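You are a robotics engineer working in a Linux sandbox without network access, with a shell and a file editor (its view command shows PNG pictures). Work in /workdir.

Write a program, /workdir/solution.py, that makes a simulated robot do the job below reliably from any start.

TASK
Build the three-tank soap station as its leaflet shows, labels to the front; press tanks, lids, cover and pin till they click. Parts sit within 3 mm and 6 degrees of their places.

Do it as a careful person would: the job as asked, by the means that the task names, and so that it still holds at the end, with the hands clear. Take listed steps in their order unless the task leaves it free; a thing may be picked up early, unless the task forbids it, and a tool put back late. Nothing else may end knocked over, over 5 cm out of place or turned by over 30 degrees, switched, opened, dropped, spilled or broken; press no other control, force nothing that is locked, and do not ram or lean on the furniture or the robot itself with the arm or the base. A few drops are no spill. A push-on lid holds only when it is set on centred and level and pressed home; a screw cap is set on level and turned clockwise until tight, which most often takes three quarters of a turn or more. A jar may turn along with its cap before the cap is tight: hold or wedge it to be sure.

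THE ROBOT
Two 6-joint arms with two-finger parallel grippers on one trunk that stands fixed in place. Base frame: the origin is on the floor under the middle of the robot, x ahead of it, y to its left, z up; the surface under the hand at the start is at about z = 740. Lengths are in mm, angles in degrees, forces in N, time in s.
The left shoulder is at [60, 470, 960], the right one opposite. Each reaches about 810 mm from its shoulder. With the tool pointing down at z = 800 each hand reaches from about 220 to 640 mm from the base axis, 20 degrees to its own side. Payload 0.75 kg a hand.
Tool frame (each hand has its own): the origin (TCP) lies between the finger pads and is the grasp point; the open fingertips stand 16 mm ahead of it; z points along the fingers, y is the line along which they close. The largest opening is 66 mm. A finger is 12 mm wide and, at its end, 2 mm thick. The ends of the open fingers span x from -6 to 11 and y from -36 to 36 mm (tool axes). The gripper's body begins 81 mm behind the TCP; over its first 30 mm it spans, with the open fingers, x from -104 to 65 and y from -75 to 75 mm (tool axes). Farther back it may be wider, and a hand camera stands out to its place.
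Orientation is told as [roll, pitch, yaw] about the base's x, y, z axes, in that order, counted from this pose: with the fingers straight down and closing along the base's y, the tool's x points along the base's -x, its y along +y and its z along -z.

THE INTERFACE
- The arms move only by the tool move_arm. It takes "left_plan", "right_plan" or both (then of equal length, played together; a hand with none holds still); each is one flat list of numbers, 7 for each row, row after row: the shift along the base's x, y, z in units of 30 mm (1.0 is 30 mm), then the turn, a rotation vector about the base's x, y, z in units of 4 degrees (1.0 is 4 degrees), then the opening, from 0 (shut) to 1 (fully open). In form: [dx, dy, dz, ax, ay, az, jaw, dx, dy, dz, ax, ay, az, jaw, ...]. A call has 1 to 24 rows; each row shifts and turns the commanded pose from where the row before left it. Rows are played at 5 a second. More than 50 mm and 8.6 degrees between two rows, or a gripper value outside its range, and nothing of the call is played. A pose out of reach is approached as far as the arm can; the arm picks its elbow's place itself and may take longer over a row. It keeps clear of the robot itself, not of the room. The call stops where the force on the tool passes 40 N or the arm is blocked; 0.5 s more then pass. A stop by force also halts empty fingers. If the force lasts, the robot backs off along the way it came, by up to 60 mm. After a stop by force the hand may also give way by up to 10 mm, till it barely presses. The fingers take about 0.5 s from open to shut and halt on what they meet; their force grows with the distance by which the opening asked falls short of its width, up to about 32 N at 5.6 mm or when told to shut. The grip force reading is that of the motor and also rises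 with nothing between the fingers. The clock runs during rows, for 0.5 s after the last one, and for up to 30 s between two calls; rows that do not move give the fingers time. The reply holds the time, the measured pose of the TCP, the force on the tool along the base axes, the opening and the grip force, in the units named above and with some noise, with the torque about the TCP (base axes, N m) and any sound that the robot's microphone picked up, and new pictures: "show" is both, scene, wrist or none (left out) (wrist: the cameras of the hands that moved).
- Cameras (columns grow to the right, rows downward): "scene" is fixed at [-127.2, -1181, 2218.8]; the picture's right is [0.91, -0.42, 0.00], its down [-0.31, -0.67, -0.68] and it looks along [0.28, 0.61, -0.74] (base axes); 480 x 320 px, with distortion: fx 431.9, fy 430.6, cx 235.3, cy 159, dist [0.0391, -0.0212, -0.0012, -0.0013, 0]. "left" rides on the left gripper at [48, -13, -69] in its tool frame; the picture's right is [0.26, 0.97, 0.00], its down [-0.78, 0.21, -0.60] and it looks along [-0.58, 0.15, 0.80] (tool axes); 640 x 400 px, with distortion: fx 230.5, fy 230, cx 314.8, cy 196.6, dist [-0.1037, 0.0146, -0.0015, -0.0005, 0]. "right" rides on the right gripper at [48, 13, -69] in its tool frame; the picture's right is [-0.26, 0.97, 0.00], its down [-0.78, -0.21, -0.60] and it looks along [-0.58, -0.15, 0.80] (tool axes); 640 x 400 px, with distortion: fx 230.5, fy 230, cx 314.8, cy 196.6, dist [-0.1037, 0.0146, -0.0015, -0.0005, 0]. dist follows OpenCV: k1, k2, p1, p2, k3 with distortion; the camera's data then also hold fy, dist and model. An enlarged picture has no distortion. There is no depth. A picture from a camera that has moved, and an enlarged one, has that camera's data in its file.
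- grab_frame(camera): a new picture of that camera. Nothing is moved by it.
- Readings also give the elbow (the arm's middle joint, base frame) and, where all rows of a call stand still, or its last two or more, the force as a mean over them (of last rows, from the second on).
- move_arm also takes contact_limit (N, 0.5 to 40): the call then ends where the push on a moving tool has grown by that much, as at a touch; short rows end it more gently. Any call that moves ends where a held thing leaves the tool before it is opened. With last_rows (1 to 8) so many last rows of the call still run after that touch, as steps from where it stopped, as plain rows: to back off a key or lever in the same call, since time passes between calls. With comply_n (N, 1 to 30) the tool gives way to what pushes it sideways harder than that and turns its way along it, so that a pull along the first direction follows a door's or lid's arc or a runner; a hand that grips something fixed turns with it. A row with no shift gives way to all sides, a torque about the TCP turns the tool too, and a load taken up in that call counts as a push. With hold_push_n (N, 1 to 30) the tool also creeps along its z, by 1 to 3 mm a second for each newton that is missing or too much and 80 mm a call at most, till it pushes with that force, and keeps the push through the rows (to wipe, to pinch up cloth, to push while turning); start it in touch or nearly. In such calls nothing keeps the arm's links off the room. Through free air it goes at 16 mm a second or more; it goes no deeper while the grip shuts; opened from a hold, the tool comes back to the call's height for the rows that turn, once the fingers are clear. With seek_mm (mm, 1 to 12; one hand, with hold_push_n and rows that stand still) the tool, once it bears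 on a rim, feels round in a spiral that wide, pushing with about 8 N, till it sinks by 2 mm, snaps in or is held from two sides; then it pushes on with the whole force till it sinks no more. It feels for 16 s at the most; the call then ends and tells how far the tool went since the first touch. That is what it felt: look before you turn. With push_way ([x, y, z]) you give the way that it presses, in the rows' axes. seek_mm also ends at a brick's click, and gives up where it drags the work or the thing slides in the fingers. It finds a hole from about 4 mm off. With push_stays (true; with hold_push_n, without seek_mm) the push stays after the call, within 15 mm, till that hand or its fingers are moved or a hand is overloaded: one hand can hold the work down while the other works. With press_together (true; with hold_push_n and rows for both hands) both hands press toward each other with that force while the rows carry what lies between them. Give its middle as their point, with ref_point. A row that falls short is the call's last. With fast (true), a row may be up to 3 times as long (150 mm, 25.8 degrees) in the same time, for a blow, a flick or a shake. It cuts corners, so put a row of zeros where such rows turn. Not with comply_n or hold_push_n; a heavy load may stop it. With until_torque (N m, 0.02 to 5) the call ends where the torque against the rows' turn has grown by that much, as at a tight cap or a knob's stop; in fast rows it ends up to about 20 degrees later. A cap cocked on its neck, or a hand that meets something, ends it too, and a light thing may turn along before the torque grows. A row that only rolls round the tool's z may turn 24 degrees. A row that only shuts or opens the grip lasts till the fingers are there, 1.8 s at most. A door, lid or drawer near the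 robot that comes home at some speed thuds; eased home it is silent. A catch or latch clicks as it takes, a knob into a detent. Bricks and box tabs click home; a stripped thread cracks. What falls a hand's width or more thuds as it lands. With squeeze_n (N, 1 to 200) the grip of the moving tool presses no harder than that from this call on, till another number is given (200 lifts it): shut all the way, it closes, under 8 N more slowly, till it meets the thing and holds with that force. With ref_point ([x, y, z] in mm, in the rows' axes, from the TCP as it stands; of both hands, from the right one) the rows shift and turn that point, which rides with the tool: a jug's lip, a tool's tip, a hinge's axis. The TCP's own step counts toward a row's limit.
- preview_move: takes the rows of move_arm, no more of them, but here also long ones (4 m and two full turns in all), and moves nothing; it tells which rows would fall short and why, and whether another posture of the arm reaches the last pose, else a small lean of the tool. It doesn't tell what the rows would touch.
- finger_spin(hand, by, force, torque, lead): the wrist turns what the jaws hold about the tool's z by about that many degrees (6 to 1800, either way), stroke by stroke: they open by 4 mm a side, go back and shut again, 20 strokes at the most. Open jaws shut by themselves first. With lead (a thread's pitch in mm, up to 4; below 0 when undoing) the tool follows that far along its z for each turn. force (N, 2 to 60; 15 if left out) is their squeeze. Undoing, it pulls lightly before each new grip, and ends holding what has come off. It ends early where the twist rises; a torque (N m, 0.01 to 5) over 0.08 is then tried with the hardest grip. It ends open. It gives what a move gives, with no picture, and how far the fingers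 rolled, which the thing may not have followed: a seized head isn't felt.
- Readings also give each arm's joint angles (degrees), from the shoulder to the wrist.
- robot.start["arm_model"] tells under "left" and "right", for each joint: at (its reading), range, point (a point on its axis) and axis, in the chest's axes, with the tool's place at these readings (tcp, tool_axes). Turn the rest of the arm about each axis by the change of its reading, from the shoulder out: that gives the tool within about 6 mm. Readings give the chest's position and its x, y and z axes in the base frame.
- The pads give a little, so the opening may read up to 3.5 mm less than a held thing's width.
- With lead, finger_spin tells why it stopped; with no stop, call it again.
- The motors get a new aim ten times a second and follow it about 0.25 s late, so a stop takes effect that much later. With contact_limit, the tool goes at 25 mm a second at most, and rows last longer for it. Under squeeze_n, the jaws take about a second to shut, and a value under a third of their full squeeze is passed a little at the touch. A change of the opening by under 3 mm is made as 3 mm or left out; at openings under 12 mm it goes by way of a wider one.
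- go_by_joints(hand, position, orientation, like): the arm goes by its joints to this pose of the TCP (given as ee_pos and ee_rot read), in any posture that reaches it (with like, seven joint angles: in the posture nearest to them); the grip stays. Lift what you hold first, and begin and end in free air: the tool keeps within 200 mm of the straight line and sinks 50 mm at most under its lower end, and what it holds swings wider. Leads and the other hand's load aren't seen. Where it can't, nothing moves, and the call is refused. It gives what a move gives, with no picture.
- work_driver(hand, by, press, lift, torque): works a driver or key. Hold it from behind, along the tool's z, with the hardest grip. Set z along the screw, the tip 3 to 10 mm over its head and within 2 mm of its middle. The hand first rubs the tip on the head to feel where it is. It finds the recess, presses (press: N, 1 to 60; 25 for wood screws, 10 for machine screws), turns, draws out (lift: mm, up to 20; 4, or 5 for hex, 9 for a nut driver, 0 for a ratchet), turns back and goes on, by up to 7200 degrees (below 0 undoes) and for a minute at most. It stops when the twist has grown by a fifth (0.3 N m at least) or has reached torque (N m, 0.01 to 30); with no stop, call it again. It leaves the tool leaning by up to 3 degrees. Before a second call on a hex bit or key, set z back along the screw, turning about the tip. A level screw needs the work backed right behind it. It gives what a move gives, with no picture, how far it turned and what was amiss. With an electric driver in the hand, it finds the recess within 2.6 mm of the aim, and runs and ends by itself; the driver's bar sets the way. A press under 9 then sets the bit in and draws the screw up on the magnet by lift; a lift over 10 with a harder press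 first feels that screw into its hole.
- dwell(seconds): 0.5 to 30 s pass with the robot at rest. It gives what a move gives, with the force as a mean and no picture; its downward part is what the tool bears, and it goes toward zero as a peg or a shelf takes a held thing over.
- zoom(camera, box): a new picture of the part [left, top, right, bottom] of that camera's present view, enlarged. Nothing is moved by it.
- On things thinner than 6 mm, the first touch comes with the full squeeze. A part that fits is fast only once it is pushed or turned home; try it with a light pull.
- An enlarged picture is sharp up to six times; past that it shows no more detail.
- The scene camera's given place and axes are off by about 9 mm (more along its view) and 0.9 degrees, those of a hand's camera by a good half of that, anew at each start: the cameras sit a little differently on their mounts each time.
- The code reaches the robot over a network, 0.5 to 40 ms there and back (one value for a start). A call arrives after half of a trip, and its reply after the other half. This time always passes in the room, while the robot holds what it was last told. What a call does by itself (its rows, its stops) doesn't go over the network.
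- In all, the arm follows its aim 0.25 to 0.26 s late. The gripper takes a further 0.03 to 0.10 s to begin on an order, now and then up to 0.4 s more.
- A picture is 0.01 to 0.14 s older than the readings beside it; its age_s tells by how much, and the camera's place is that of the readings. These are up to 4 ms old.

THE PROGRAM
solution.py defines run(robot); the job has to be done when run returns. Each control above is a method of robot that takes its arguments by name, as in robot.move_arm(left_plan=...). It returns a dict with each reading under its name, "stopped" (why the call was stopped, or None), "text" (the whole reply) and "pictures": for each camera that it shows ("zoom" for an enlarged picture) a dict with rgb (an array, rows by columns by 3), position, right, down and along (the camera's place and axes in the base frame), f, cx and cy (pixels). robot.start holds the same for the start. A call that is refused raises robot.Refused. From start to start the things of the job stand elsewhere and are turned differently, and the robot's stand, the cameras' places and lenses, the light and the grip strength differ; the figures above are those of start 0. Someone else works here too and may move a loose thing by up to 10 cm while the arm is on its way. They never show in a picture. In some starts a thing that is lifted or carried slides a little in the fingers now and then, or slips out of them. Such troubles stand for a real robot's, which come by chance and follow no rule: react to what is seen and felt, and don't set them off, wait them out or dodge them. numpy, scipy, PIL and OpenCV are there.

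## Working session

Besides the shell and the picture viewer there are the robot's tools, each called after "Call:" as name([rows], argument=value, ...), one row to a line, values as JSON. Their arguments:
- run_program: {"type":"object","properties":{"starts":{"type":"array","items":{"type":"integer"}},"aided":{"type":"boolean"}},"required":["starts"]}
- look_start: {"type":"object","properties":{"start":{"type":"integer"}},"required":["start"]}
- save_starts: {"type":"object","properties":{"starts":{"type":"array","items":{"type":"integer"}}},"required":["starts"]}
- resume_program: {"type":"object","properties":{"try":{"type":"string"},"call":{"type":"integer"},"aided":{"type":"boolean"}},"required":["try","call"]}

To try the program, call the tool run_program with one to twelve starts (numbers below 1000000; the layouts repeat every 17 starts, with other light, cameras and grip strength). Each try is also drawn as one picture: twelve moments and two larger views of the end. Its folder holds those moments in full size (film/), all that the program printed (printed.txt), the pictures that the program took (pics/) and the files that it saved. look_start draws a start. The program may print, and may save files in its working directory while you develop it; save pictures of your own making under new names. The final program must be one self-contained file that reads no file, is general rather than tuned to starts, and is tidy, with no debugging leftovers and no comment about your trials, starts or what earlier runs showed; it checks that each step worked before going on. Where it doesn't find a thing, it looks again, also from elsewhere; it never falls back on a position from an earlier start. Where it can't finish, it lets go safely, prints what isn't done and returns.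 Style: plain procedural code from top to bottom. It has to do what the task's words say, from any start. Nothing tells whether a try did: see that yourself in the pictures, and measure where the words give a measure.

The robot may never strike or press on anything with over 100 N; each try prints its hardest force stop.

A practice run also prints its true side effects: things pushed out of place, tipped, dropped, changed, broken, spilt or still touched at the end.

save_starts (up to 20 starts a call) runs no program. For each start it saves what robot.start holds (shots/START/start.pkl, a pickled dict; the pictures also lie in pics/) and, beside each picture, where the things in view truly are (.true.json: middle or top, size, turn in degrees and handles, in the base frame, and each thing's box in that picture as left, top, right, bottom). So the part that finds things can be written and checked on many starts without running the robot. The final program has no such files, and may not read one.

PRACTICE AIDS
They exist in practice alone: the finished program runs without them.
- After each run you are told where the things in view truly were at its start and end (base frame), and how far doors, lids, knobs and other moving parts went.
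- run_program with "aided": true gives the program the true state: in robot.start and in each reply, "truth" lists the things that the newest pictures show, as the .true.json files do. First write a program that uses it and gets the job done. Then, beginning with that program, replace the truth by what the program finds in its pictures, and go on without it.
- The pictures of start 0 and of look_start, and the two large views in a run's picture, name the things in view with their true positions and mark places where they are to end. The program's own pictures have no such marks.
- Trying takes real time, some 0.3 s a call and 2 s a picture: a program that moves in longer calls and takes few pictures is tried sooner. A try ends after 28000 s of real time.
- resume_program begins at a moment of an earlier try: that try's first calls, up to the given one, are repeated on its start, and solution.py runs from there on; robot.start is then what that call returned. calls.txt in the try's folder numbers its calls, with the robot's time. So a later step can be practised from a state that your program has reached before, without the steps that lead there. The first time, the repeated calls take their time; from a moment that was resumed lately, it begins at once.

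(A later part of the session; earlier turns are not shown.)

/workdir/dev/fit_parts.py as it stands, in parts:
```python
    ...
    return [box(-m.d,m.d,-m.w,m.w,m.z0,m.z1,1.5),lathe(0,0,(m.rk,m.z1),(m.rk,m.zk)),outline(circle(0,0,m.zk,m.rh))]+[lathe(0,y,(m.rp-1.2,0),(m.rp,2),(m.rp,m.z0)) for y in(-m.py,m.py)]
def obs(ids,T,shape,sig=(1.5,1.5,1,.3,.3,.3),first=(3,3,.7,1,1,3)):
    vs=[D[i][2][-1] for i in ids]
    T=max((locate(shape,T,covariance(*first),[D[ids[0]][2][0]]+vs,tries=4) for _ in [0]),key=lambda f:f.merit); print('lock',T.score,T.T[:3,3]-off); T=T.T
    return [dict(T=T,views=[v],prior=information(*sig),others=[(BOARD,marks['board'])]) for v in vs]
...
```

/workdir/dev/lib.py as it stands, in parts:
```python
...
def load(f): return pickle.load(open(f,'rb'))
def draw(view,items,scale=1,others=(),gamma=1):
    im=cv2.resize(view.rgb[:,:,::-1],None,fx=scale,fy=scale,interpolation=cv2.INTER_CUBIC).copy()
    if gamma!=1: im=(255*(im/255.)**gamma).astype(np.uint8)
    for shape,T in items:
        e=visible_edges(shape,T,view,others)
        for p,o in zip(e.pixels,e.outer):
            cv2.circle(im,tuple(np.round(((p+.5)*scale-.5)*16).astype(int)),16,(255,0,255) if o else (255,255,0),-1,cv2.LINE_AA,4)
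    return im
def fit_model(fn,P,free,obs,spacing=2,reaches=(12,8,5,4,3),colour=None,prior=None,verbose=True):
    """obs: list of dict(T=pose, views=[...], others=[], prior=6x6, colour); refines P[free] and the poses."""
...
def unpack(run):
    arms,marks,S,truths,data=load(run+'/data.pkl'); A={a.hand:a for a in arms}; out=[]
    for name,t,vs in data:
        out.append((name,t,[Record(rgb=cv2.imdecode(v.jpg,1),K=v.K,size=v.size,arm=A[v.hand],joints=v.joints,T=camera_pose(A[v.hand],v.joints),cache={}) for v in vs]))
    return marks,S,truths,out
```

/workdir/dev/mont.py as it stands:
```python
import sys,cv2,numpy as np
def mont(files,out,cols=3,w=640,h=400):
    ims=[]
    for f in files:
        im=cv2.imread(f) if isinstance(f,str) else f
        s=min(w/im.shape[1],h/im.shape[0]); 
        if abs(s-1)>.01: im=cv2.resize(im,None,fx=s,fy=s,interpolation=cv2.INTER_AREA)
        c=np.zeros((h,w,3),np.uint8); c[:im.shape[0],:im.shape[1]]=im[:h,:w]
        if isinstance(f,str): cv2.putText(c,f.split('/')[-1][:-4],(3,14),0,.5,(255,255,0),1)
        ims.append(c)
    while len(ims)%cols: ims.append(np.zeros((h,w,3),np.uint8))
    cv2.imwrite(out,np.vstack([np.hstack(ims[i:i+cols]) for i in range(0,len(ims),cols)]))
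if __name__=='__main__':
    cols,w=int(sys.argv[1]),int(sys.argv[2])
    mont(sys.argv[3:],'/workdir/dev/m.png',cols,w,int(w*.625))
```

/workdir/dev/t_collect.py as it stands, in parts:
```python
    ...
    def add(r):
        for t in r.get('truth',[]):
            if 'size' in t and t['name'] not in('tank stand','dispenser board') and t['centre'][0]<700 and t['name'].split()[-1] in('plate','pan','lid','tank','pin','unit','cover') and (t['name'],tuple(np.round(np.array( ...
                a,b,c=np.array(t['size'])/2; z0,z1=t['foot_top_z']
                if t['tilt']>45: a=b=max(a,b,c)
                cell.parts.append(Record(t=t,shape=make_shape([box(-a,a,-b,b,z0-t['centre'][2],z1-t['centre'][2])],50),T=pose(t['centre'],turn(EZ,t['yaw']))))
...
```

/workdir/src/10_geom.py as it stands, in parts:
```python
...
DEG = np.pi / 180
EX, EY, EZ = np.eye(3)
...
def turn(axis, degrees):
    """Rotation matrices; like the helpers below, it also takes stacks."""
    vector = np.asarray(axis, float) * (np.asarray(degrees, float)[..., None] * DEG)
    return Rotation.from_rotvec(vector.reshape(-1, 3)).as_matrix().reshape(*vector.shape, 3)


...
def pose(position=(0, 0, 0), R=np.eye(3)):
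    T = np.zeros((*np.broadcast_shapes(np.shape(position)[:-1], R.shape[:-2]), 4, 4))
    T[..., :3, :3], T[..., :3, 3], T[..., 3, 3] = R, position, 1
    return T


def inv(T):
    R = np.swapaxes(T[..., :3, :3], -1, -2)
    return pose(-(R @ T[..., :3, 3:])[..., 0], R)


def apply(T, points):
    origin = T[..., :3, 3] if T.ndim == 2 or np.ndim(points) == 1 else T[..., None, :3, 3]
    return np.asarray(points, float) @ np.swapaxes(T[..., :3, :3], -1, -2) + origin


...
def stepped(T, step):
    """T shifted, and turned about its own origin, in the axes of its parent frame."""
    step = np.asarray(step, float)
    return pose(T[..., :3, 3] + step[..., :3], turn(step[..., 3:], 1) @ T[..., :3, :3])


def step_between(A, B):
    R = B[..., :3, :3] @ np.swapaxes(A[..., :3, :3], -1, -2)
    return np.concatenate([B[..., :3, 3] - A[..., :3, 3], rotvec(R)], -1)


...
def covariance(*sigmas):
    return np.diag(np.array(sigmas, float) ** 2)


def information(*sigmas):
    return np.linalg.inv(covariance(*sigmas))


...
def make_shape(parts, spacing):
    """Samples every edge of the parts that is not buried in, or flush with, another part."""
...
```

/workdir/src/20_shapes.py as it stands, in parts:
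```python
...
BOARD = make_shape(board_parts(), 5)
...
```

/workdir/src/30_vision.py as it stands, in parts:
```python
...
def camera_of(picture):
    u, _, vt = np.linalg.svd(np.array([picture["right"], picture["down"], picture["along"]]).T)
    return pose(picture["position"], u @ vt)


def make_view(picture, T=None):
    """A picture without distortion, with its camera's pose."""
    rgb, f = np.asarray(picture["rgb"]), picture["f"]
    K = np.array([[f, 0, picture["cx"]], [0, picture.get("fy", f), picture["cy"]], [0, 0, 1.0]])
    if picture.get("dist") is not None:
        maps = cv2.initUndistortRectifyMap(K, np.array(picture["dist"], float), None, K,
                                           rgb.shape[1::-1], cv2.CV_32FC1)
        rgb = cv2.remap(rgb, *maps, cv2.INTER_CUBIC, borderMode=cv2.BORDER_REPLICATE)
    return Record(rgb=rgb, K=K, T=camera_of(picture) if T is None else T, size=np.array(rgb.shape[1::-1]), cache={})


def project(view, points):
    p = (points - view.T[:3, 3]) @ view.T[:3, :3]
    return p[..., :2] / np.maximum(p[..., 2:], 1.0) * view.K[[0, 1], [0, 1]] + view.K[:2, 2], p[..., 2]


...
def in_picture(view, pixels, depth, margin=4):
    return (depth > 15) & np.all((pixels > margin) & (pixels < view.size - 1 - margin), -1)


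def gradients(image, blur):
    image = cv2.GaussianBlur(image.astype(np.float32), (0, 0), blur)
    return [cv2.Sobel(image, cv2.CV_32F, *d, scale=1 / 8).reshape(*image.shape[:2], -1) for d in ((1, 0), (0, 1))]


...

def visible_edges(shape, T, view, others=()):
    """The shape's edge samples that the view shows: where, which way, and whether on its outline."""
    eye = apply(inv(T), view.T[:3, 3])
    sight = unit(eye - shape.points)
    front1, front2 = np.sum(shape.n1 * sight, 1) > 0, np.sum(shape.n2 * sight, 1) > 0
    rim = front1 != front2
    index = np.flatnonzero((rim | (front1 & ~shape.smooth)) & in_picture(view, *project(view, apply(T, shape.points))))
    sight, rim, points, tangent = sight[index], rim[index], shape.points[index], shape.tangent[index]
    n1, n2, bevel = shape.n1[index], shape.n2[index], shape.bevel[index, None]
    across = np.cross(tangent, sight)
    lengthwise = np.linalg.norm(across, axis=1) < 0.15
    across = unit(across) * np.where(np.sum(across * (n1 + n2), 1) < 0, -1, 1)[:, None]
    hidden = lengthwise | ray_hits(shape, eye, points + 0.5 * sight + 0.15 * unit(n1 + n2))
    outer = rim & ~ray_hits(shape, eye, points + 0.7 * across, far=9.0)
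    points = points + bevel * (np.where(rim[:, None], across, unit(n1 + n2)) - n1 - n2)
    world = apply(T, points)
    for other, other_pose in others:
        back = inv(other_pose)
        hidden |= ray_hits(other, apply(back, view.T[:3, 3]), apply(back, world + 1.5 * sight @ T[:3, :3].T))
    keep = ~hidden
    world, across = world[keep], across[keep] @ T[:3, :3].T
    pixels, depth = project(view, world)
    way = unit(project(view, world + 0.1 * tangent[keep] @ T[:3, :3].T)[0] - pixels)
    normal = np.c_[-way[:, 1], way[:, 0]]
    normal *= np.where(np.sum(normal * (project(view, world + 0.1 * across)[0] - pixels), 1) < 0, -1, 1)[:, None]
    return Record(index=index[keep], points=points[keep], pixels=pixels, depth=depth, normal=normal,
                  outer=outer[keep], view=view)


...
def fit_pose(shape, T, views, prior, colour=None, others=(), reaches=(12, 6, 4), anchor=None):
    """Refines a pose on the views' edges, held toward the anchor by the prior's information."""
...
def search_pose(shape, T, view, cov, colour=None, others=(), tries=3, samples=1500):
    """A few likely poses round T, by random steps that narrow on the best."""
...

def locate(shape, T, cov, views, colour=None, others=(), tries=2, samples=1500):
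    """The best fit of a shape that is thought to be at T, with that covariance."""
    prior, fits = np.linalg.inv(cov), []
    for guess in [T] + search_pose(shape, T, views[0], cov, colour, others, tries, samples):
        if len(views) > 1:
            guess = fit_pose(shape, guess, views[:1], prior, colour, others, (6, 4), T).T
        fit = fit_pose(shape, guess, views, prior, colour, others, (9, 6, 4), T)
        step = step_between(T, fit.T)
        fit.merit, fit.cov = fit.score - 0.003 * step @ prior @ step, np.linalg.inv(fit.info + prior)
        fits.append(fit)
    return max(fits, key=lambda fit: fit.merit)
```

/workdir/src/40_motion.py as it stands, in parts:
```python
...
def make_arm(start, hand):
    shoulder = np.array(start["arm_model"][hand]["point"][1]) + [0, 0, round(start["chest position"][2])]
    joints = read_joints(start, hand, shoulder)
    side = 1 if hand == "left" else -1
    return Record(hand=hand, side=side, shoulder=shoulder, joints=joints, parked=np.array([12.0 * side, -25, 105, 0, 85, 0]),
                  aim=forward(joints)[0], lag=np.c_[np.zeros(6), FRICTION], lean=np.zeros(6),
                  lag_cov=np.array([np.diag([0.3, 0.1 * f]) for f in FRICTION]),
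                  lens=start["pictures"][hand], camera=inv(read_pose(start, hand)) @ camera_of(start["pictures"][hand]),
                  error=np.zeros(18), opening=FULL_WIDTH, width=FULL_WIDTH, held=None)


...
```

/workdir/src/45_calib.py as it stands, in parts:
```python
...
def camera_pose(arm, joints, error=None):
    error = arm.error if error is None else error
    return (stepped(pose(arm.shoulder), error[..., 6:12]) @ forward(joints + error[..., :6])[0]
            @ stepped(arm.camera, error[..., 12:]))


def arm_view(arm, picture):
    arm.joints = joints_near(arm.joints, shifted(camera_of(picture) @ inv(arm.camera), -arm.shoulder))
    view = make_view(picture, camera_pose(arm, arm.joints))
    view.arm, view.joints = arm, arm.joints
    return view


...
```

View /workdir/dev/m.png

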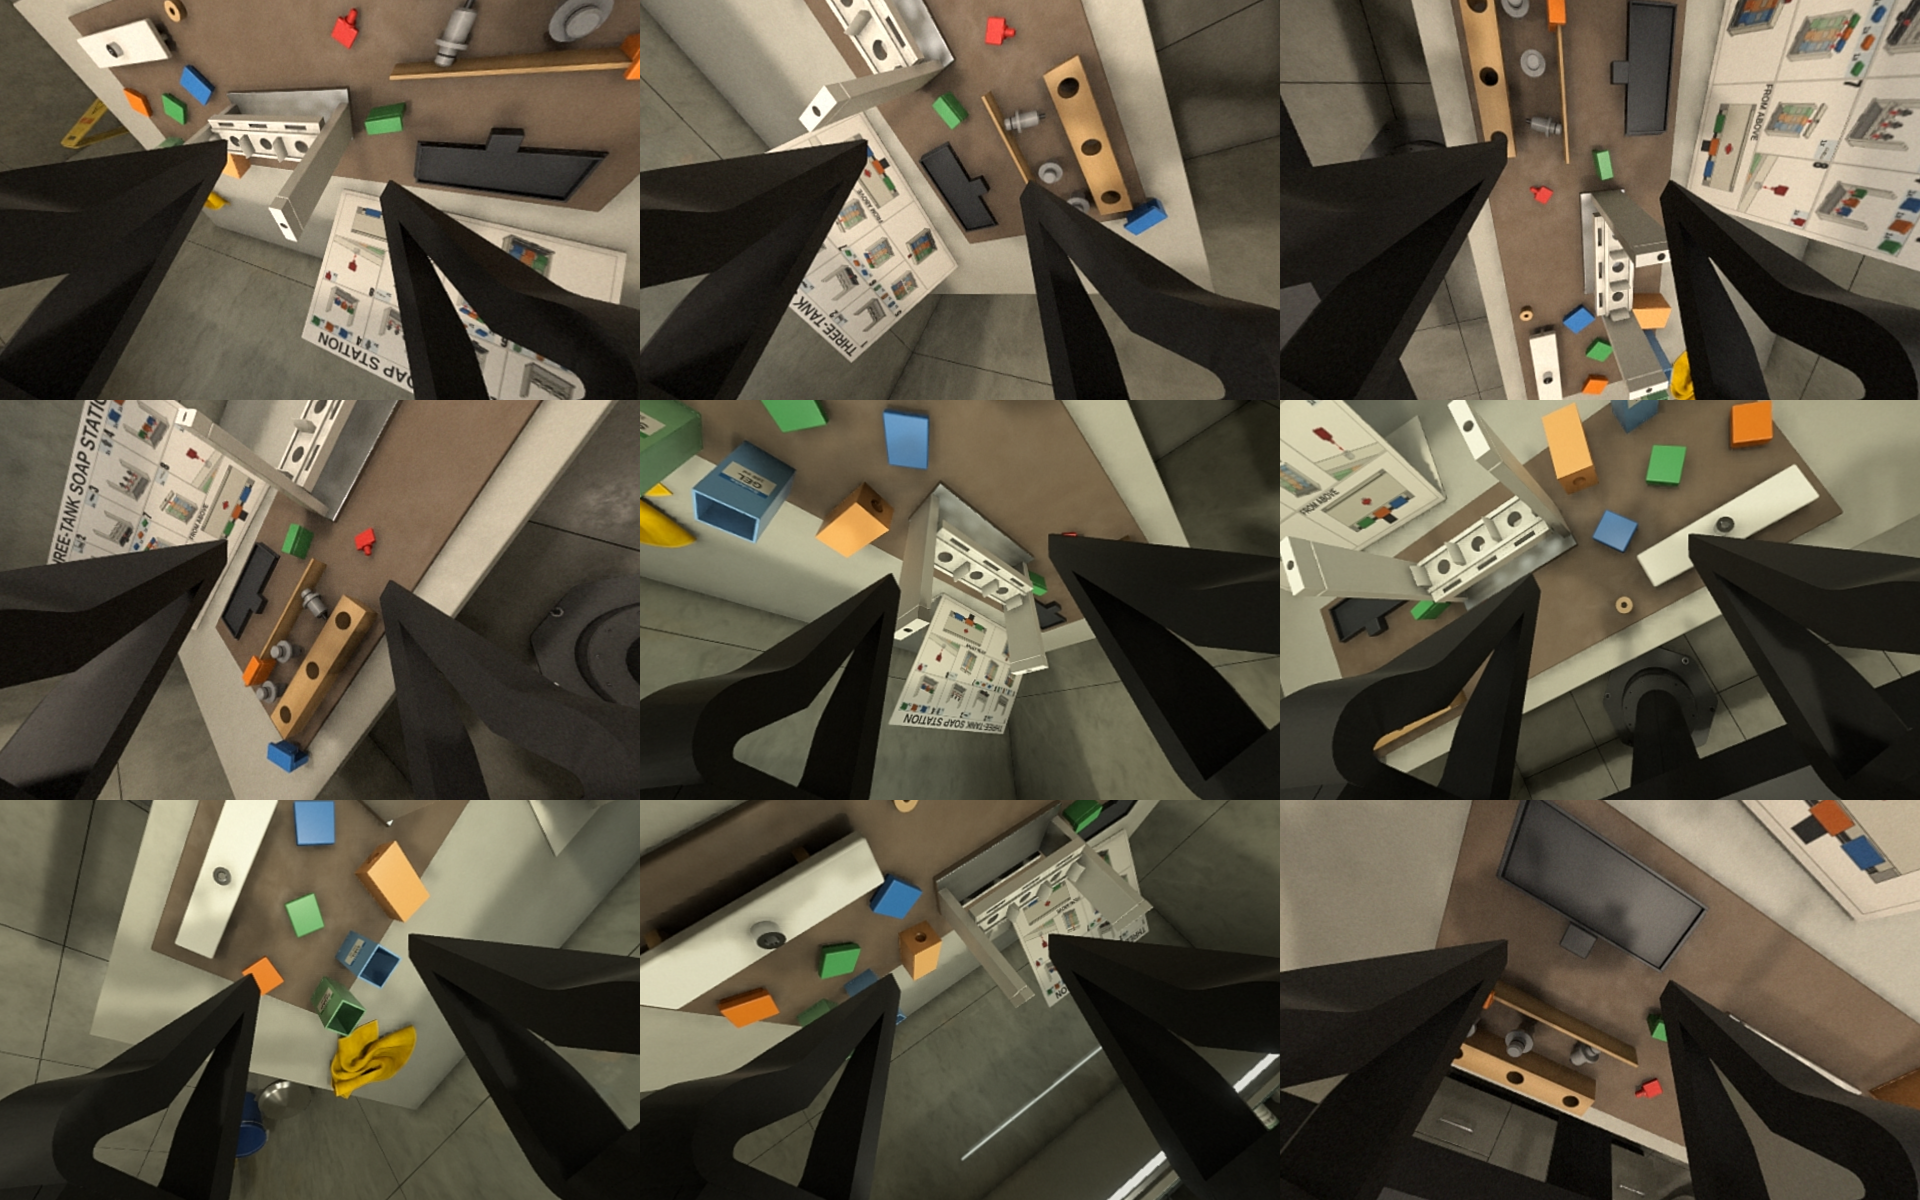

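View /workdir/dev/m1.png

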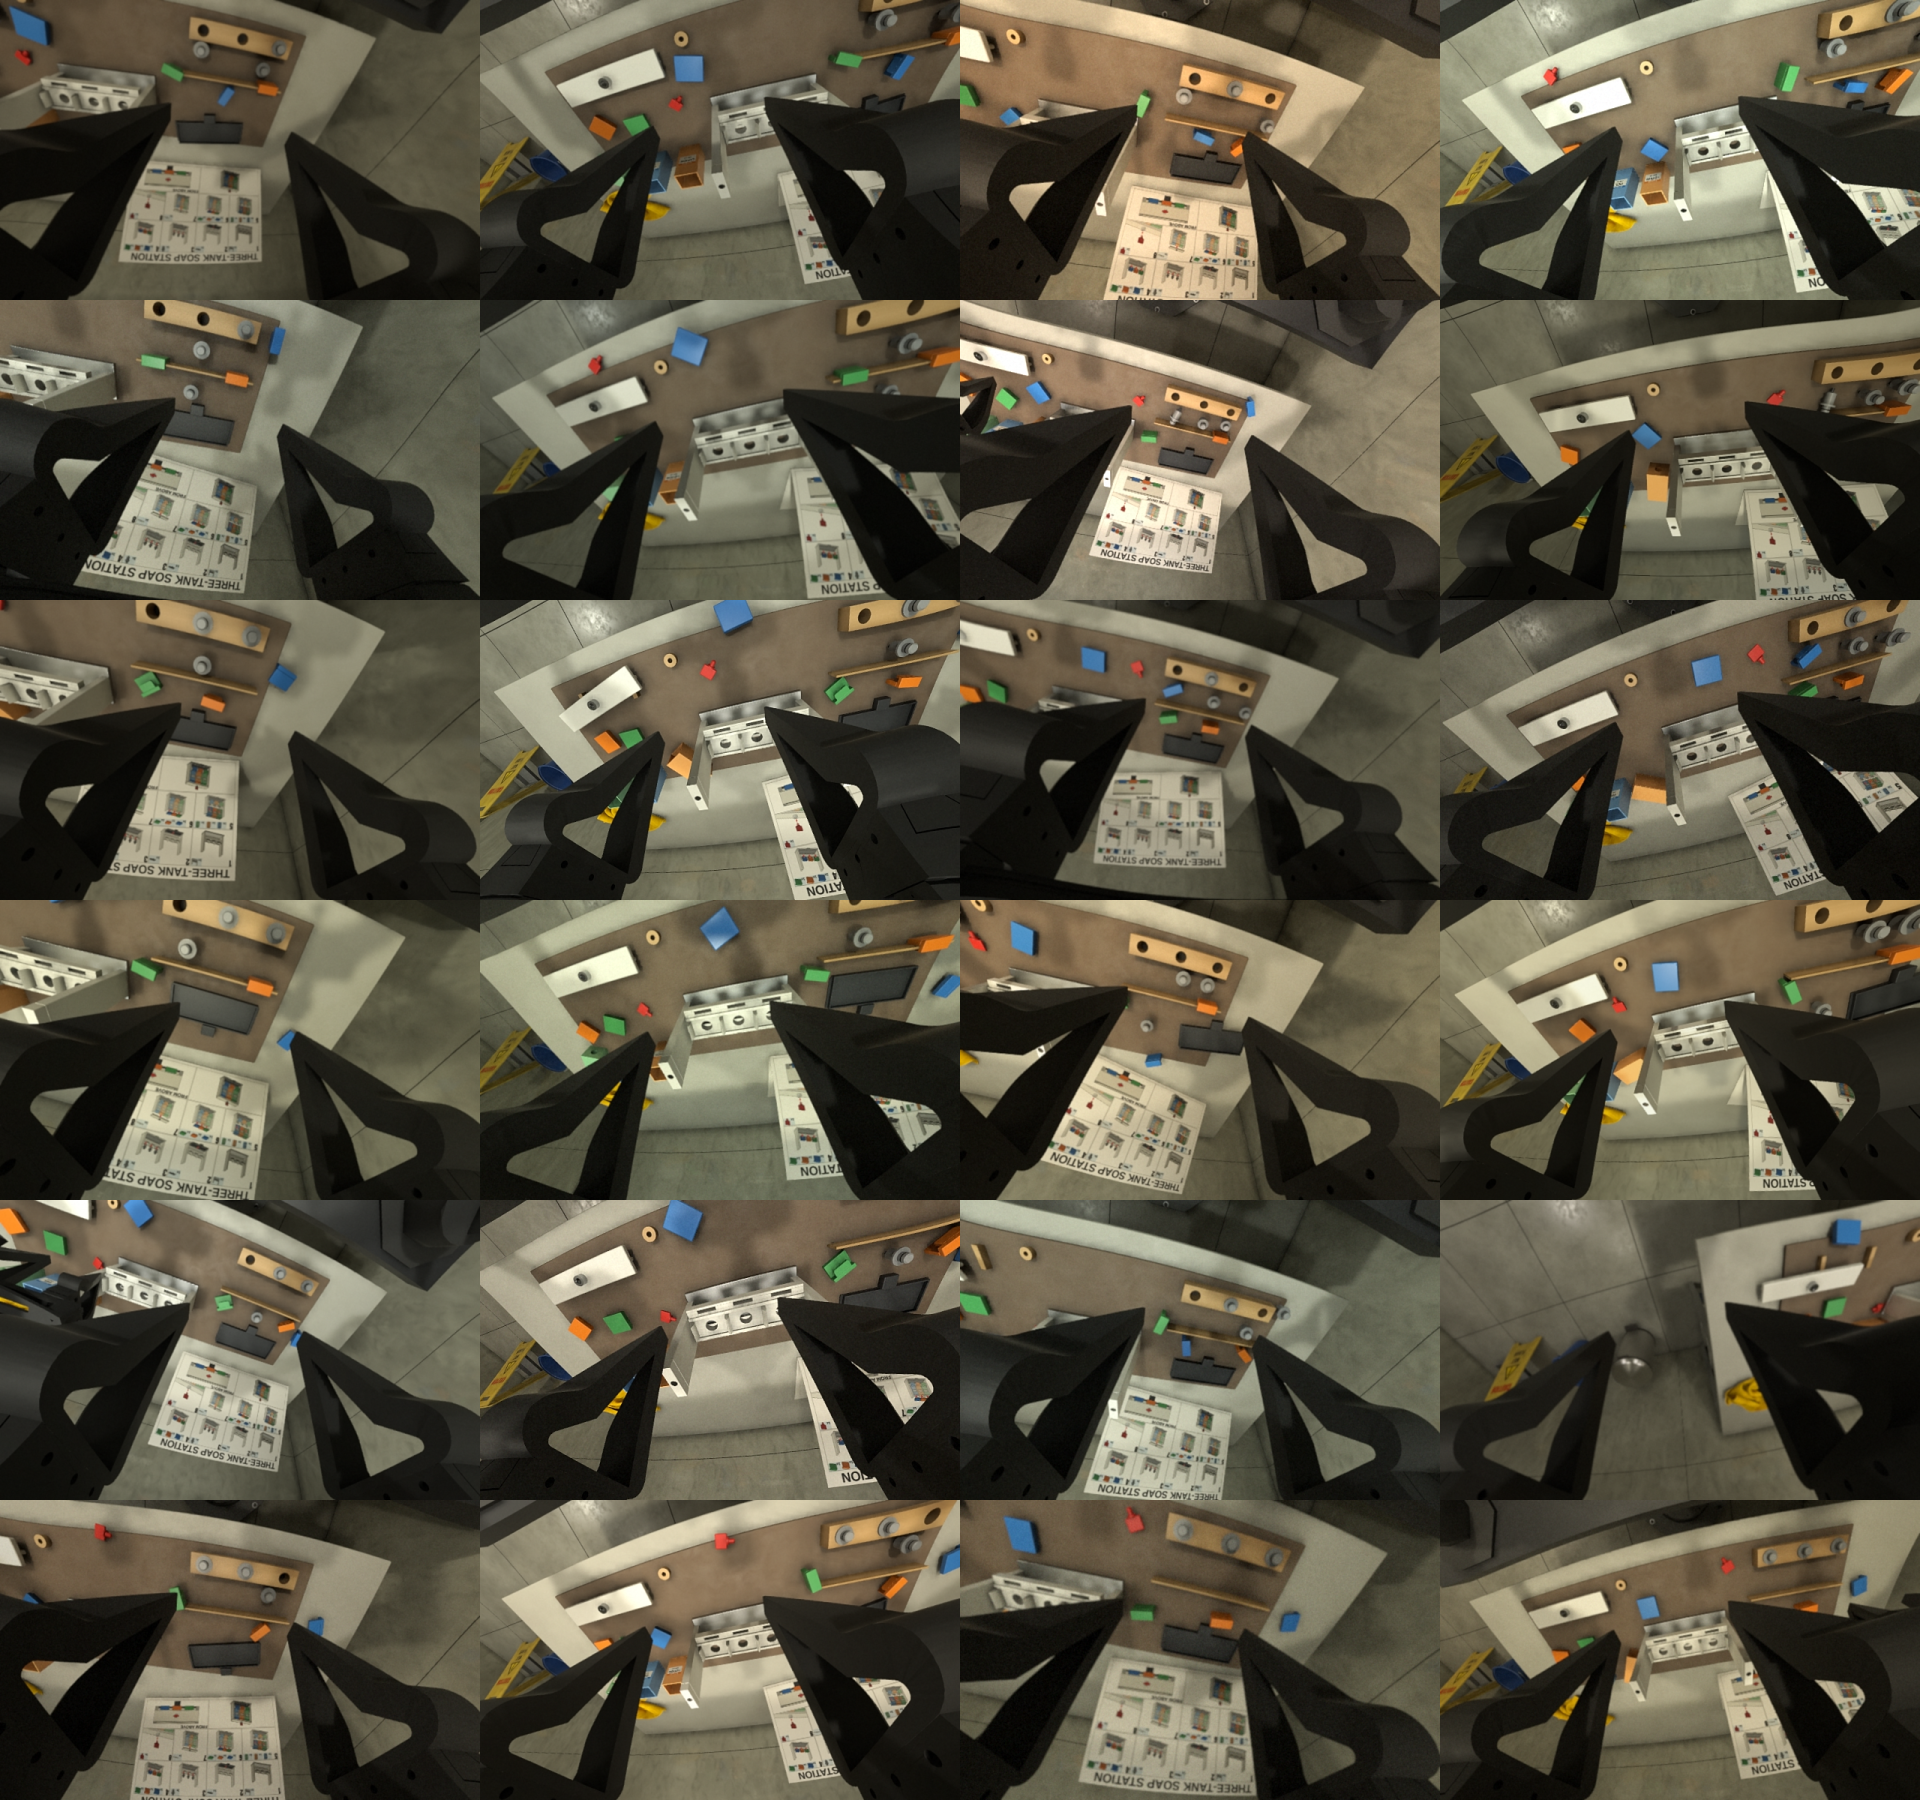

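```bash
cd /workdir && cat > dev/v2.py <<'E'
exec(open('/workdir/dev/lib.py').read())
marks,S,tr,D=unpack('runs/013_start3')
def chroma(rgb): 
    l=np.log(cv2.GaussianBlur(rgb.astype(np.float32),(0,0),1)+6); return np.dstack([l[...,0]-l[...,1],l[...,2]-l[...,1],l[...,1]])
g=np.array([(x,y,0) for x in range(-180,130,8) for y in range(-410,410,8)])
for i in list(range(0,57,3)):
    out=[]
    for v in D[i][2]:
        px,d=project(v,apply(marks['board'],g)); ok=in_picture(v,px,d); c=chroma(v.rgb)[px[ok,1].astype(int),px[ok,0].astype(int)]; c=c[c[:,2]>3.8]
        out.append(np.median(c,0) if len(c) else None)
    print(i,v.arm.hand,*out)
# chroma scatter
ims=[]
for ids in ((0,1,2,3),(34,35,36,37),range(4,34),range(38,57)):
    H=np.zeros((400,640,3)); N=np.zeros((400,640))
    for i in ids:
        v=D[i][2][0 if len(ids)==4 else -1]; c=chroma(v.rgb).reshape(-1,3); ok=v.rgb.reshape(-1,3).max(1)>45
        x=np.clip(c[ok,0]*200+250,0,639).astype(int); y=np.clip(-c[ok,1]*160+130,0,399).astype(int)
        np.add.at(H,(y,x),v.rgb.reshape(-1,3)[ok]); np.add.at(N,(y,x),1)
    im=H/np.maximum(N,1)[...,None]; im=im/np.maximum(im.max(-1,keepdims=True),1)*np.clip(np.log(1+N)/np.log(30),0,1)[...,None]*255
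    im=im[:,:,::-1].astype(np.uint8).copy()
    for k in range(-2,5): cv2.line(im,(250+100*k,0),(250+100*k,399),(70,70,70),1); cv2.line(im,(0,130+80*k),(639,130+80*k),(70,70,70),1)
    ims.append(im)
mont(ims,'dev/m.png',2,640,400)
E
python3 dev/v2.py
```

```text
0 left [ 0.18 -0.23  4.71] [ 0.17 -0.23  4.58]
3 left [ 0.19 -0.23  4.6 ] [ 0.12 -0.22  4.61]
6 left [ 0.18 -0.23  4.42] [ 0.15 -0.22  4.38]
9 left [ 0.19 -0.23  4.59] [ 0.19 -0.22  4.41]
12 left [ 0.27 -0.43  4.57] [ 0.27 -0.44  4.64]
15 left [ 0.11 -0.21  4.41] [ 0.1  -0.25  4.36]
18 left [ 0.18 -0.23  4.54] [ 0.11 -0.23  4.54]
21 left [ 0.17 -0.22  4.49] [ 0.15 -0.23  4.31]
24 left [ 0.19 -0.23  4.47] [ 0.19 -0.22  4.68]
27 left [ 0.2  -0.26  4.37] [ 0.21 -0.26  4.45]
30 left [ 0.2  -0.25  4.47] [ 0.2  -0.25  4.52]
33 left [ 0.17 -0.22  4.61] [ 0.2  -0.24  4.72]
36 right [ 0.14 -0.27  4.66] [ 0.14 -0.27  4.6 ]
39 right [-0.09 -0.29  4.36] [-0.2  -0.3   4.25]
42 right [ 0.07 -0.24  4.72] [-0.23 -0.29  4.47]
45 right [ 0.14 -0.29  4.59] [ 0.14 -0.3   4.62]
48 right [ 0.14 -0.27  4.61] [ 0.13 -0.26  4.62]
51 right [ 0.14 -0.27  4.56] [ 0.15 -0.28  4.5 ]
54 right [ 0.04 -0.28  4.56] [ 0.02 -0.27  4.6 ]
```

View /workdir/dev/m.png

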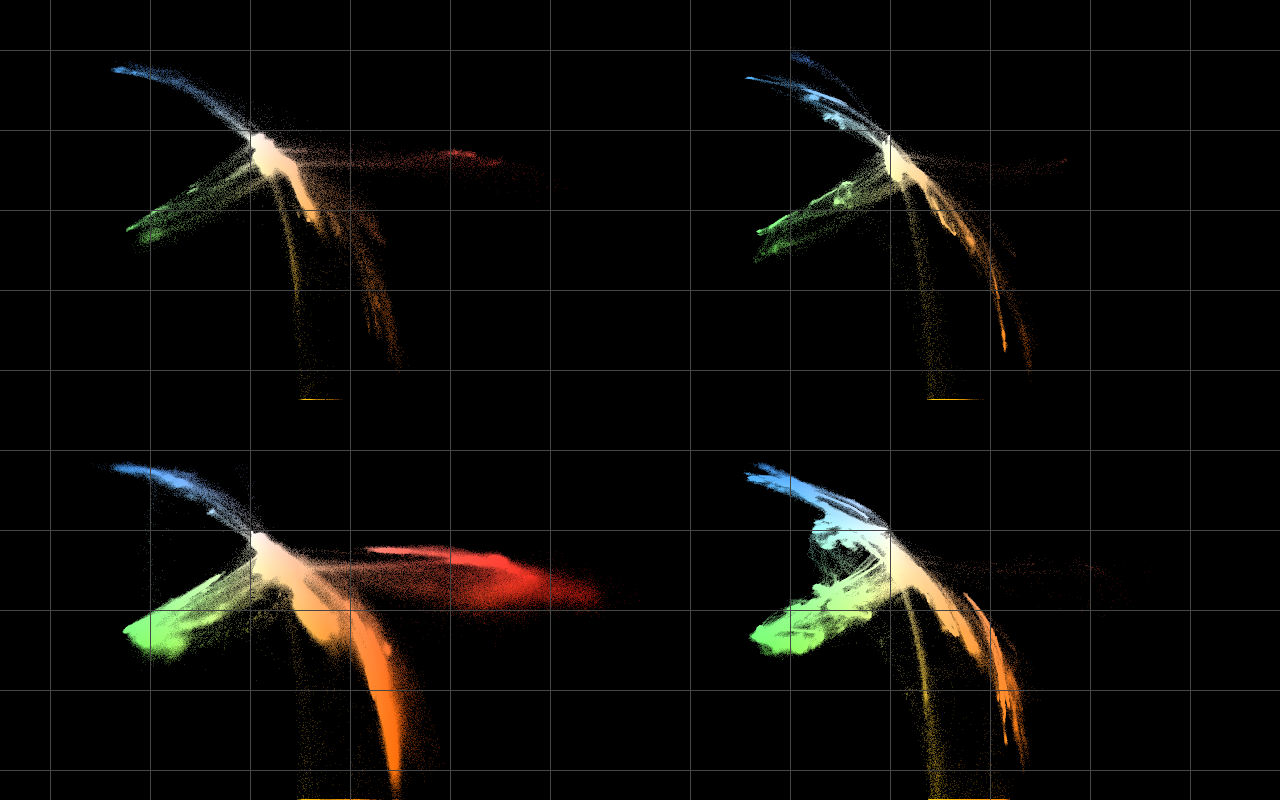

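```bash
cd /workdir && python3 - <<'E'
s=open('src/30_vision.py').read()
s=s.replace('''def make_view(picture, T=None):
    """A picture without distortion, with its camera's pose."""''','''def make_view(picture, T, cast):
    """A picture without distortion, with its camera's pose and colour cast."""''')
s=s.replace('''    return Record(rgb=rgb, K=K, T=camera_of(picture) if T is None else T, size=np.array(rgb.shape[1::-1]), cache={})
''','''    return Record(rgb=rgb, K=K, T=T, cast=cast, size=np.array(rgb.shape[1::-1]), cache={})


def halved(view, times=1):
    for _ in range(times):
        if "half" not in view.cache:
            rgb = cv2.pyrDown(view.rgb)
            view.cache["half"] = Record(rgb=rgb, K=view.K * [[0.5], [0.5], [1]], cast=view.cast,
                                        size=np.array(rgb.shape[1::-1]), cache={})
        view.cache["half"].T, view = view.T, view.cache["half"]
    return view
''')
s=s.replace('''def visible_edges(shape''','''def chroma(rgb):
    """Red and blue against green, as logarithms."""
    light = np.log(cv2.GaussianBlur(rgb.astype(np.float32), (0, 0), 1.0) + 8)
    return light[..., ::2] - light[..., 1:2]


def colour_map(view, colour):
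    """How plainly each pixel has a colour, from 0 to 1."""
    if colour not in view.cache:
        red, blue = np.moveaxis(chroma(view.rgb) - np.float32(view.cast), -1, 0)
        lead = {"green": lambda: np.minimum(-red - 0.03, -blue + 0.02) / 0.15,
                "blue": lambda: np.minimum(-red - 0.04, blue) / 0.13,
                "red": lambda: (red + 1.1 * blue - 0.1) / 0.3,
                "orange": lambda: np.minimum(red + 0.1 * blue - 0.2, -blue - 0.3) / 0.17,
                "amber": lambda: np.minimum(red + 0.2 * blue - 0.1, (-blue - 0.2) / 1.5) / 0.1,
                "grey": lambda: (0.16 - np.hypot(red, blue)) / 0.09}[colour]()
        view.cache[colour] = np.clip(lead, 0, 1)
    return view.cache[colour]


def colour_gradients(view, colour):
    if ("slope", colour) not in view.cache:
        view.cache["slope", colour] = gradients(colour_map(view, colour), 1.3)
    return view.cache["slope", colour]


def visible_edges(shape''')
a=s.index('def locate(')
s=s[:a]+'''def coarseness(shape, T, cov, view):
    """How often to halve a view till the doubt of the pose spans a few pixels only."""
    depth = max(project(view, apply(T, shape.centre))[1], 40)
    doubt = np.sqrt(np.diag(cov)[:3].max() + np.diag(cov)[3:].max() * (0.7 * shape.radius * DEG) ** 2)
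    scale = view.K[0, 0] / depth
    return int(np.clip(min(np.log2(doubt * scale / 4), np.log2(shape.radius * scale / 22)), 0, 3))


def locate(shape, T, cov, views, colour=None, others=(), tries=2, samples=1500):
    """The best fit of a shape that is thought to be at T, with that covariance, in views from one place."""
    prior, fits = np.linalg.inv(cov), []
    coarse = coarseness(shape, T, cov, views[0])
    for guess in [T] + search_pose(shape, T, halved(views[0], coarse), cov, colour, others, tries, samples):
        steps = [halved(views[0], k) for k in range(coarse, 0, -1)]
        if len(views) > 1:
            closer = int(np.log2(views[-1].K[0, 0] / views[0].K[0, 0]))
            steps += [views[0]] + [halved(views[-1], k) for k in range(closer - 1, 0, -1)]
        for view in steps:
            guess = fit_pose(shape, guess, [view], prior, colour, others, (6, 4), T).T
        fit = fit_pose(shape, guess, views, prior, colour, others, (7, 4) if steps else (9, 6, 4), T)
        step = step_between(T, fit.T)
        fit.merit, fit.cov = fit.score - 0.003 * step @ prior @ step, np.linalg.inv(fit.info + prior)
        fits.append(fit)
    return max(fits, key=lambda fit: fit.merit)
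'''
open('src/30_vision.py','w').write(s)
s=open('src/45_calib.py').read()
s=s.replace("make_view(picture, camera_pose(arm, arm.joints))","make_view(picture, camera_pose(arm, arm.joints), arm.cast)")
open('src/45_calib.py','w').write(s)
s=open('src/40_motion.py').read()
s=s.replace("error=np.zeros(18),",'''cast=np.median(chroma(start["pictures"][hand]["rgb"]), axis=(0, 1)), error=np.zeros(18),''')
open('src/40_motion.py','w').write(s)
s=open('dev/lib.py').read()
s=s.replace("joints=v.joints,T=camera","joints=v.joints,cast=getattr(A[v.hand],'cast',{'left':(.05,-.1),'right':(.01,-.13)}[v.hand]),T=camera")
open('dev/lib.py','w').write(s)
E
cat > dev/v3.py <<'E'
exec(open('/workdir/dev/lib.py').read())
marks,S,tr,D=unpack('runs/013_start3')
ims=[]
for i,k in ((0,0),(2,0),(34,0),(36,0),(20,1),(21,1),(48,1),(41,1),(45,1),(30,1),(11,1),(26,1)):
    v=D[i][2][k]; m=lambda c:colour_map(v,c)[...,None]
    im=m('green')*[0,255,0]+m('blue')*[255,60,0]+m('red')*[0,0,255]+m('orange')*[0,40,130]+m('amber')*[0,110,125]+m('grey')*[110,110,110]
    ims.append(np.clip(im,0,255).astype(np.uint8))
mont(ims,'dev/m.png',4,480,300)
for s in range(0,17,2):
    st=load(f'shots/{s}/start.pkl'); print([np.median(chroma(st['pictures'][h]['rgb']),axis=(0,1)) for h in('left','right')])
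E
python3 dev/v3.py
```

```text
[array([ 0.05, -0.23], dtype=float32), array([ 0.03, -0.19], dtype=float32)]
[array([ 0.  , -0.18], dtype=float32), array([ 0.  , -0.18], dtype=float32)]
[array([ 0.03, -0.22], dtype=float32), array([ 0.01, -0.17], dtype=float32)]
[array([ 0.02, -0.23], dtype=float32), array([-0.01, -0.21], dtype=float32)]
[array([ 0.01, -0.16], dtype=float32), array([ 0.05, -0.18], dtype=float32)]
[array([ 0.05, -0.2 ], dtype=float32), array([ 0.05, -0.19], dtype=float32)]
[array([-0.  , -0.16], dtype=float32), array([ 0.03, -0.16], dtype=float32)]
[array([ 0.07, -0.24], dtype=float32), array([ 0.07, -0.2 ], dtype=float32)]
[array([-0.02, -0.18], dtype=float32), array([-0.01, -0.14], dtype=float32)]
```

View /workdir/dev/m.png

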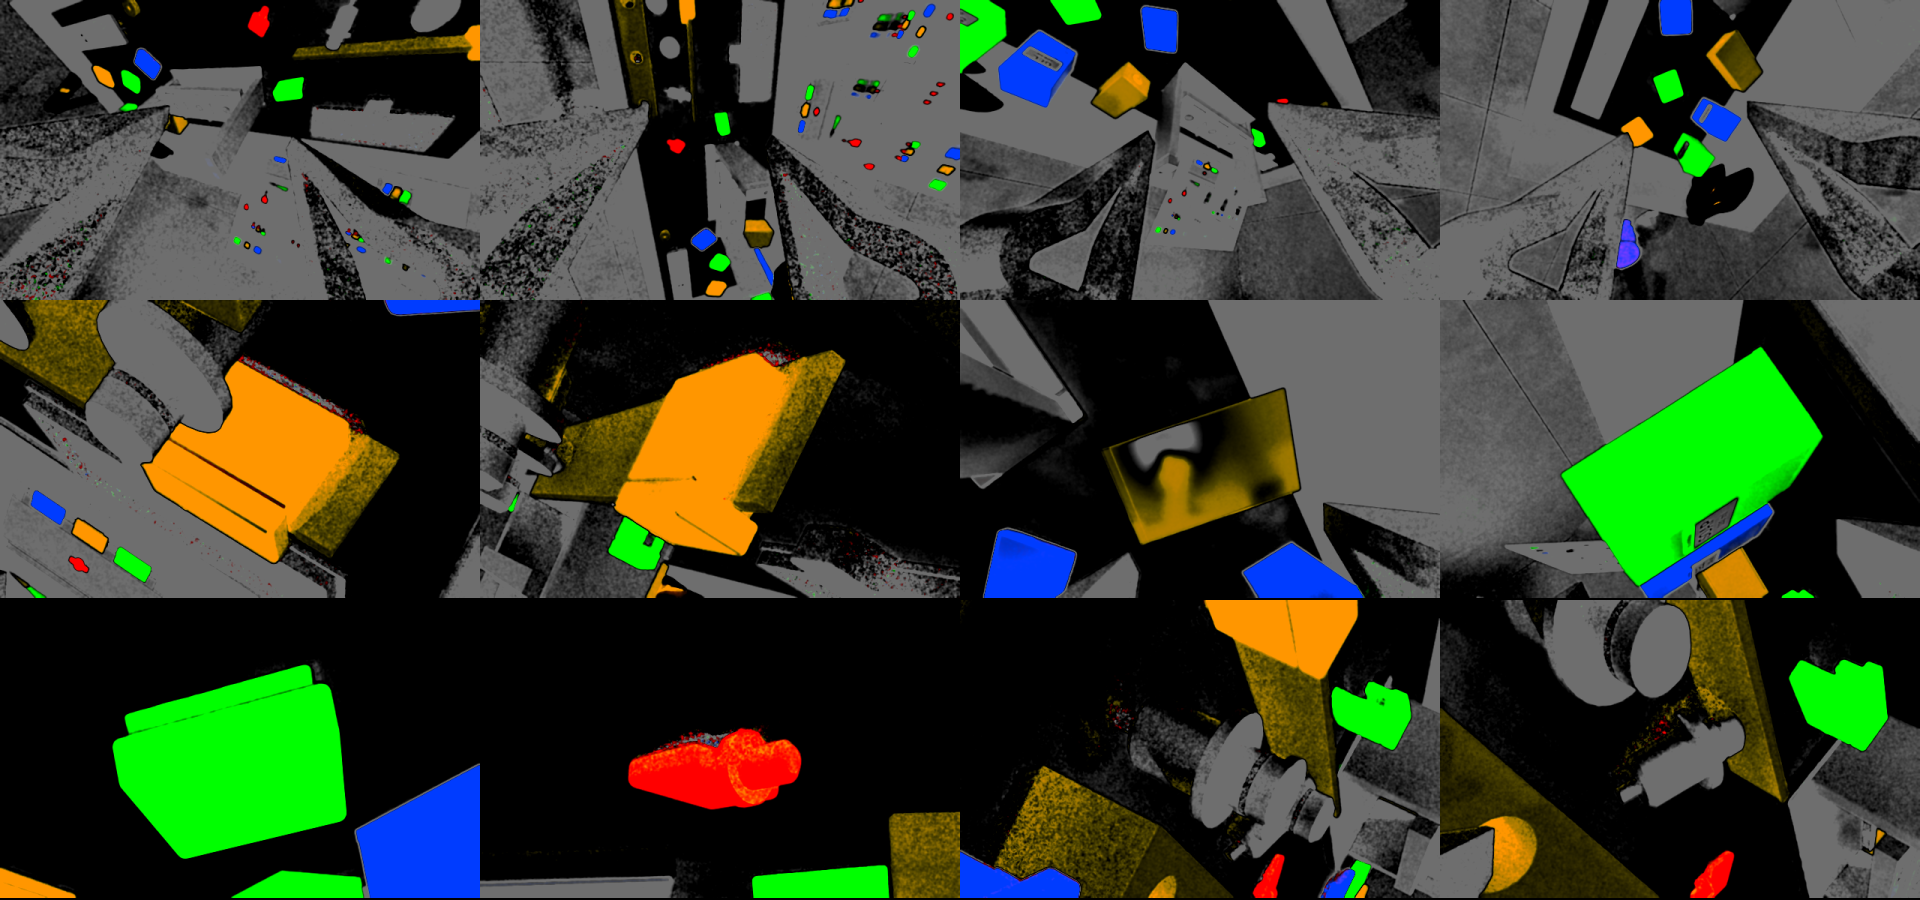

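```bash
cd /workdir && python3 - <<'E'
s=open('src/30_vision.py').read()
s=s.replace('''"amber": lambda: np.minimum(red + 0.2 * blue - 0.1, (-blue - 0.2) / 1.5) / 0.1,''','''"amber": lambda: np.minimum(((red - blue) * (view.rgb[..., 1] / np.float32(160) + 0.4) - 0.38) / 0.22,
                                            (red + 0.3 * blue + 0.02) / 0.08),''')
open('src/30_vision.py','w').write(s)
s=open('dev/fit_parts.py').read()
s=s[:s.index('def obs(')]+'''
def obs(ids,T,shape,colour,sig=(1.,1.,.7,.3,.3,.3),first=(3,3,1,1,1,3)):
    O=[]; Ts=[]
    for i in ids:
        f=locate(shape,T,covariance(*first),D[i][2],colour,[(BOARD,marks['board'])],tries=3); print('lock',i,round(f.score,2),step_between(T,f.T)); Ts.append(f.T)
    M=stepped(T,np.median(step_between(T,np.array(Ts)),0))
    return [dict(T=t,T0=M,views=[D[i][2][-1]],prior=information(*sig),colour=colour,others=[(BOARD,marks['board'])]) for i,t in zip(ids,Ts)]
def P(c,yaw,z=750,R=np.eye(3)): return pose([c[0]+off[0],c[1]+off[1],z],turn(EZ,yaw+90)@R)
jobs=dict(
 plate=(plate,dict(x0=-10,x1=-1,w=22,zb=28,b0=-10.01,b1=10,zt=36,t0=4.8,t1=9.8,tw=15,tz=13.5,cz=3,cy=2.5,cx=.8),[((14,15,16,17,18),P((542,159),-79),'green'),((19,20,21,22,23),P((483,360),-90,754),'orange')]),
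 pin=(pin,dict(rt=2.3,rs=3.8,zc=2,z1=13,rc=7,z2=16,t=3.5,w=13,zt=36),[((29,30,31,32,33),None,'red')]),
 lid=(lid,dict(d=23,w=26,zc=8,zt=17,pd=20.5,pw=23.5),[((43,44,45,46,47),P((534,-271),-40),'green')]))
ims=[]
for n in sys.argv[1:]:
    fn,Q,sets=jobs[n]; sh=make_shape(fn(Record(**Q)),1.5); O=[]
    for ids,T,colour in sets:
        if T is None:
            t=D[ids[0]][1]; best=None
            for yaw in range(4):
              for tl in (t['tilt'],-t['tilt']):
                G=pose(np.array(t['centre'])+off,turn(EZ,t['yaw']+90*yaw)@turn(EY,tl))@pose(-sh.centre); f=locate(sh,G,covariance(2,2,2,3,3,3),D[ids[0]][2],colour,samples=500,tries=1)
                if best is None or f.score>best.score: best=f
            T=best.T; print(T)
        O+=obs(ids,T,sh,colour,**(dict(sig=(1,1,1,2,2,2),first=(2,2,2,3,3,3)) if n=='pin' else {}))
    print(n); Q,sh=fit_model(fn,Q,[k for k in Q if k not in('b0',)],O,spacing=1.,reaches=(24,18,14,10,8,5,4,3))
    ims+=[draw(o['views'][0],[(sh,o['T'])],gamma=.6) for o in O]
mont(ims,'dev/m.png',4,480,300)
'''
open('dev/fit_parts2.py','w').write(s)
E
time python3 dev/fit_parts2.py plate pin lid
```

```text
lock 14 0.28 [-1.59 -0.38 -0.51 -0.05  0.62  0.01]
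lock 15 0.39 [ 1.65  0.46  0.2  -0.36 -0.32 -1.11]
lock 16 0.37 [ 0.71 -1.43 -0.67 -0.01 -0.52 -0.01]
lock 17 0.42 [ 1.17  0.49 -1.07  0.59 -1.42  0.32]
lock 18 0.32 [ 0.16 -0.98  0.67  0.27  0.05 -0.08]
lock 19 0.45 [ 0.3  -0.37  0.71  0.13 -0.65 -0.06]
lock 20 0.38 [ 1.86  0.28  0.47 -0.36 -1.94 -0.83]
lock 21 0.43 [ 1.8  -1.91  0.91 -0.06 -1.15  0.41]
lock 22 0.33 [ 0.47  2.29  0.8   0.67 -2.03 -0.1 ]
lock 23 0.29 [-1.15 -1.4   1.11  0.24 -0.38 -0.21]
plate
x0=-9.83, x1=-0.52, w=22.02, zb=28.07, b1=9.71, zt=35.93, t0=4.73, t1=9.58, tw=15.04, tz=12.85, cz=3.02, cy=2.05, cx=0.17
scores [0.41 0.5  0.43 0.5  0.41 0.55 0.38 0.47 0.31 0.35]
[[  0.13  -0.61   0.78 421.15]
 [ -0.1   -0.79  -0.6  125.25]
 [  0.99  -0.    -0.16 758.  ]
 [  0.     0.     0.     1.  ]]
lock 29 0.33 [-0.1   0.1  -0.94 -3.13 -2.38  0.33]
lock 30 0.19 [0.61 1.18 2.47 0.68 2.7  1.28]
lock 31 0.24 [ 2.   -2.12  0.44  2.93 -0.44 -1.09]
lock 32 0.32 [ 1.55  1.12  0.22 -3.16  3.59 -0.01]
lock 33 0.27 [ 0.88 -1.65  1.43  1.27  1.85  0.46]
pin
rt=2.52, rs=4.07, zc=1.57, z1=11.03, rc=7.09, z2=14.15, t=2.83, w=12.92, zt=35.89
scores [0.5  0.42 0.38 0.45 0.49]
lock 43 0.46 [-1.61 -0.19 -2.32 -0.43  0.34 -0.41]
lock 44 0.33 [-2.75  0.91  1.54 -0.34 -0.41 -0.86]
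lock 45 0.43 [-0.42 -0.35 -0.61 -0.86 -0.51 -0.58]
lock 46 0.27 [-1.52  0.63 -0.43  0.51  0.42  0.49]
lock 47 0.36 [-1.74  0.18 -0.77  0.95  0.67 -0.33]
lid
d=22.94, w=26.01, zc=7.62, zt=17.07, pd=18.64, pw=21.65
scores [0.64 0.37 0.58 0.46 0.41]
real	0m7.734s
user	0m6.712s
sys	0m1.305s
```

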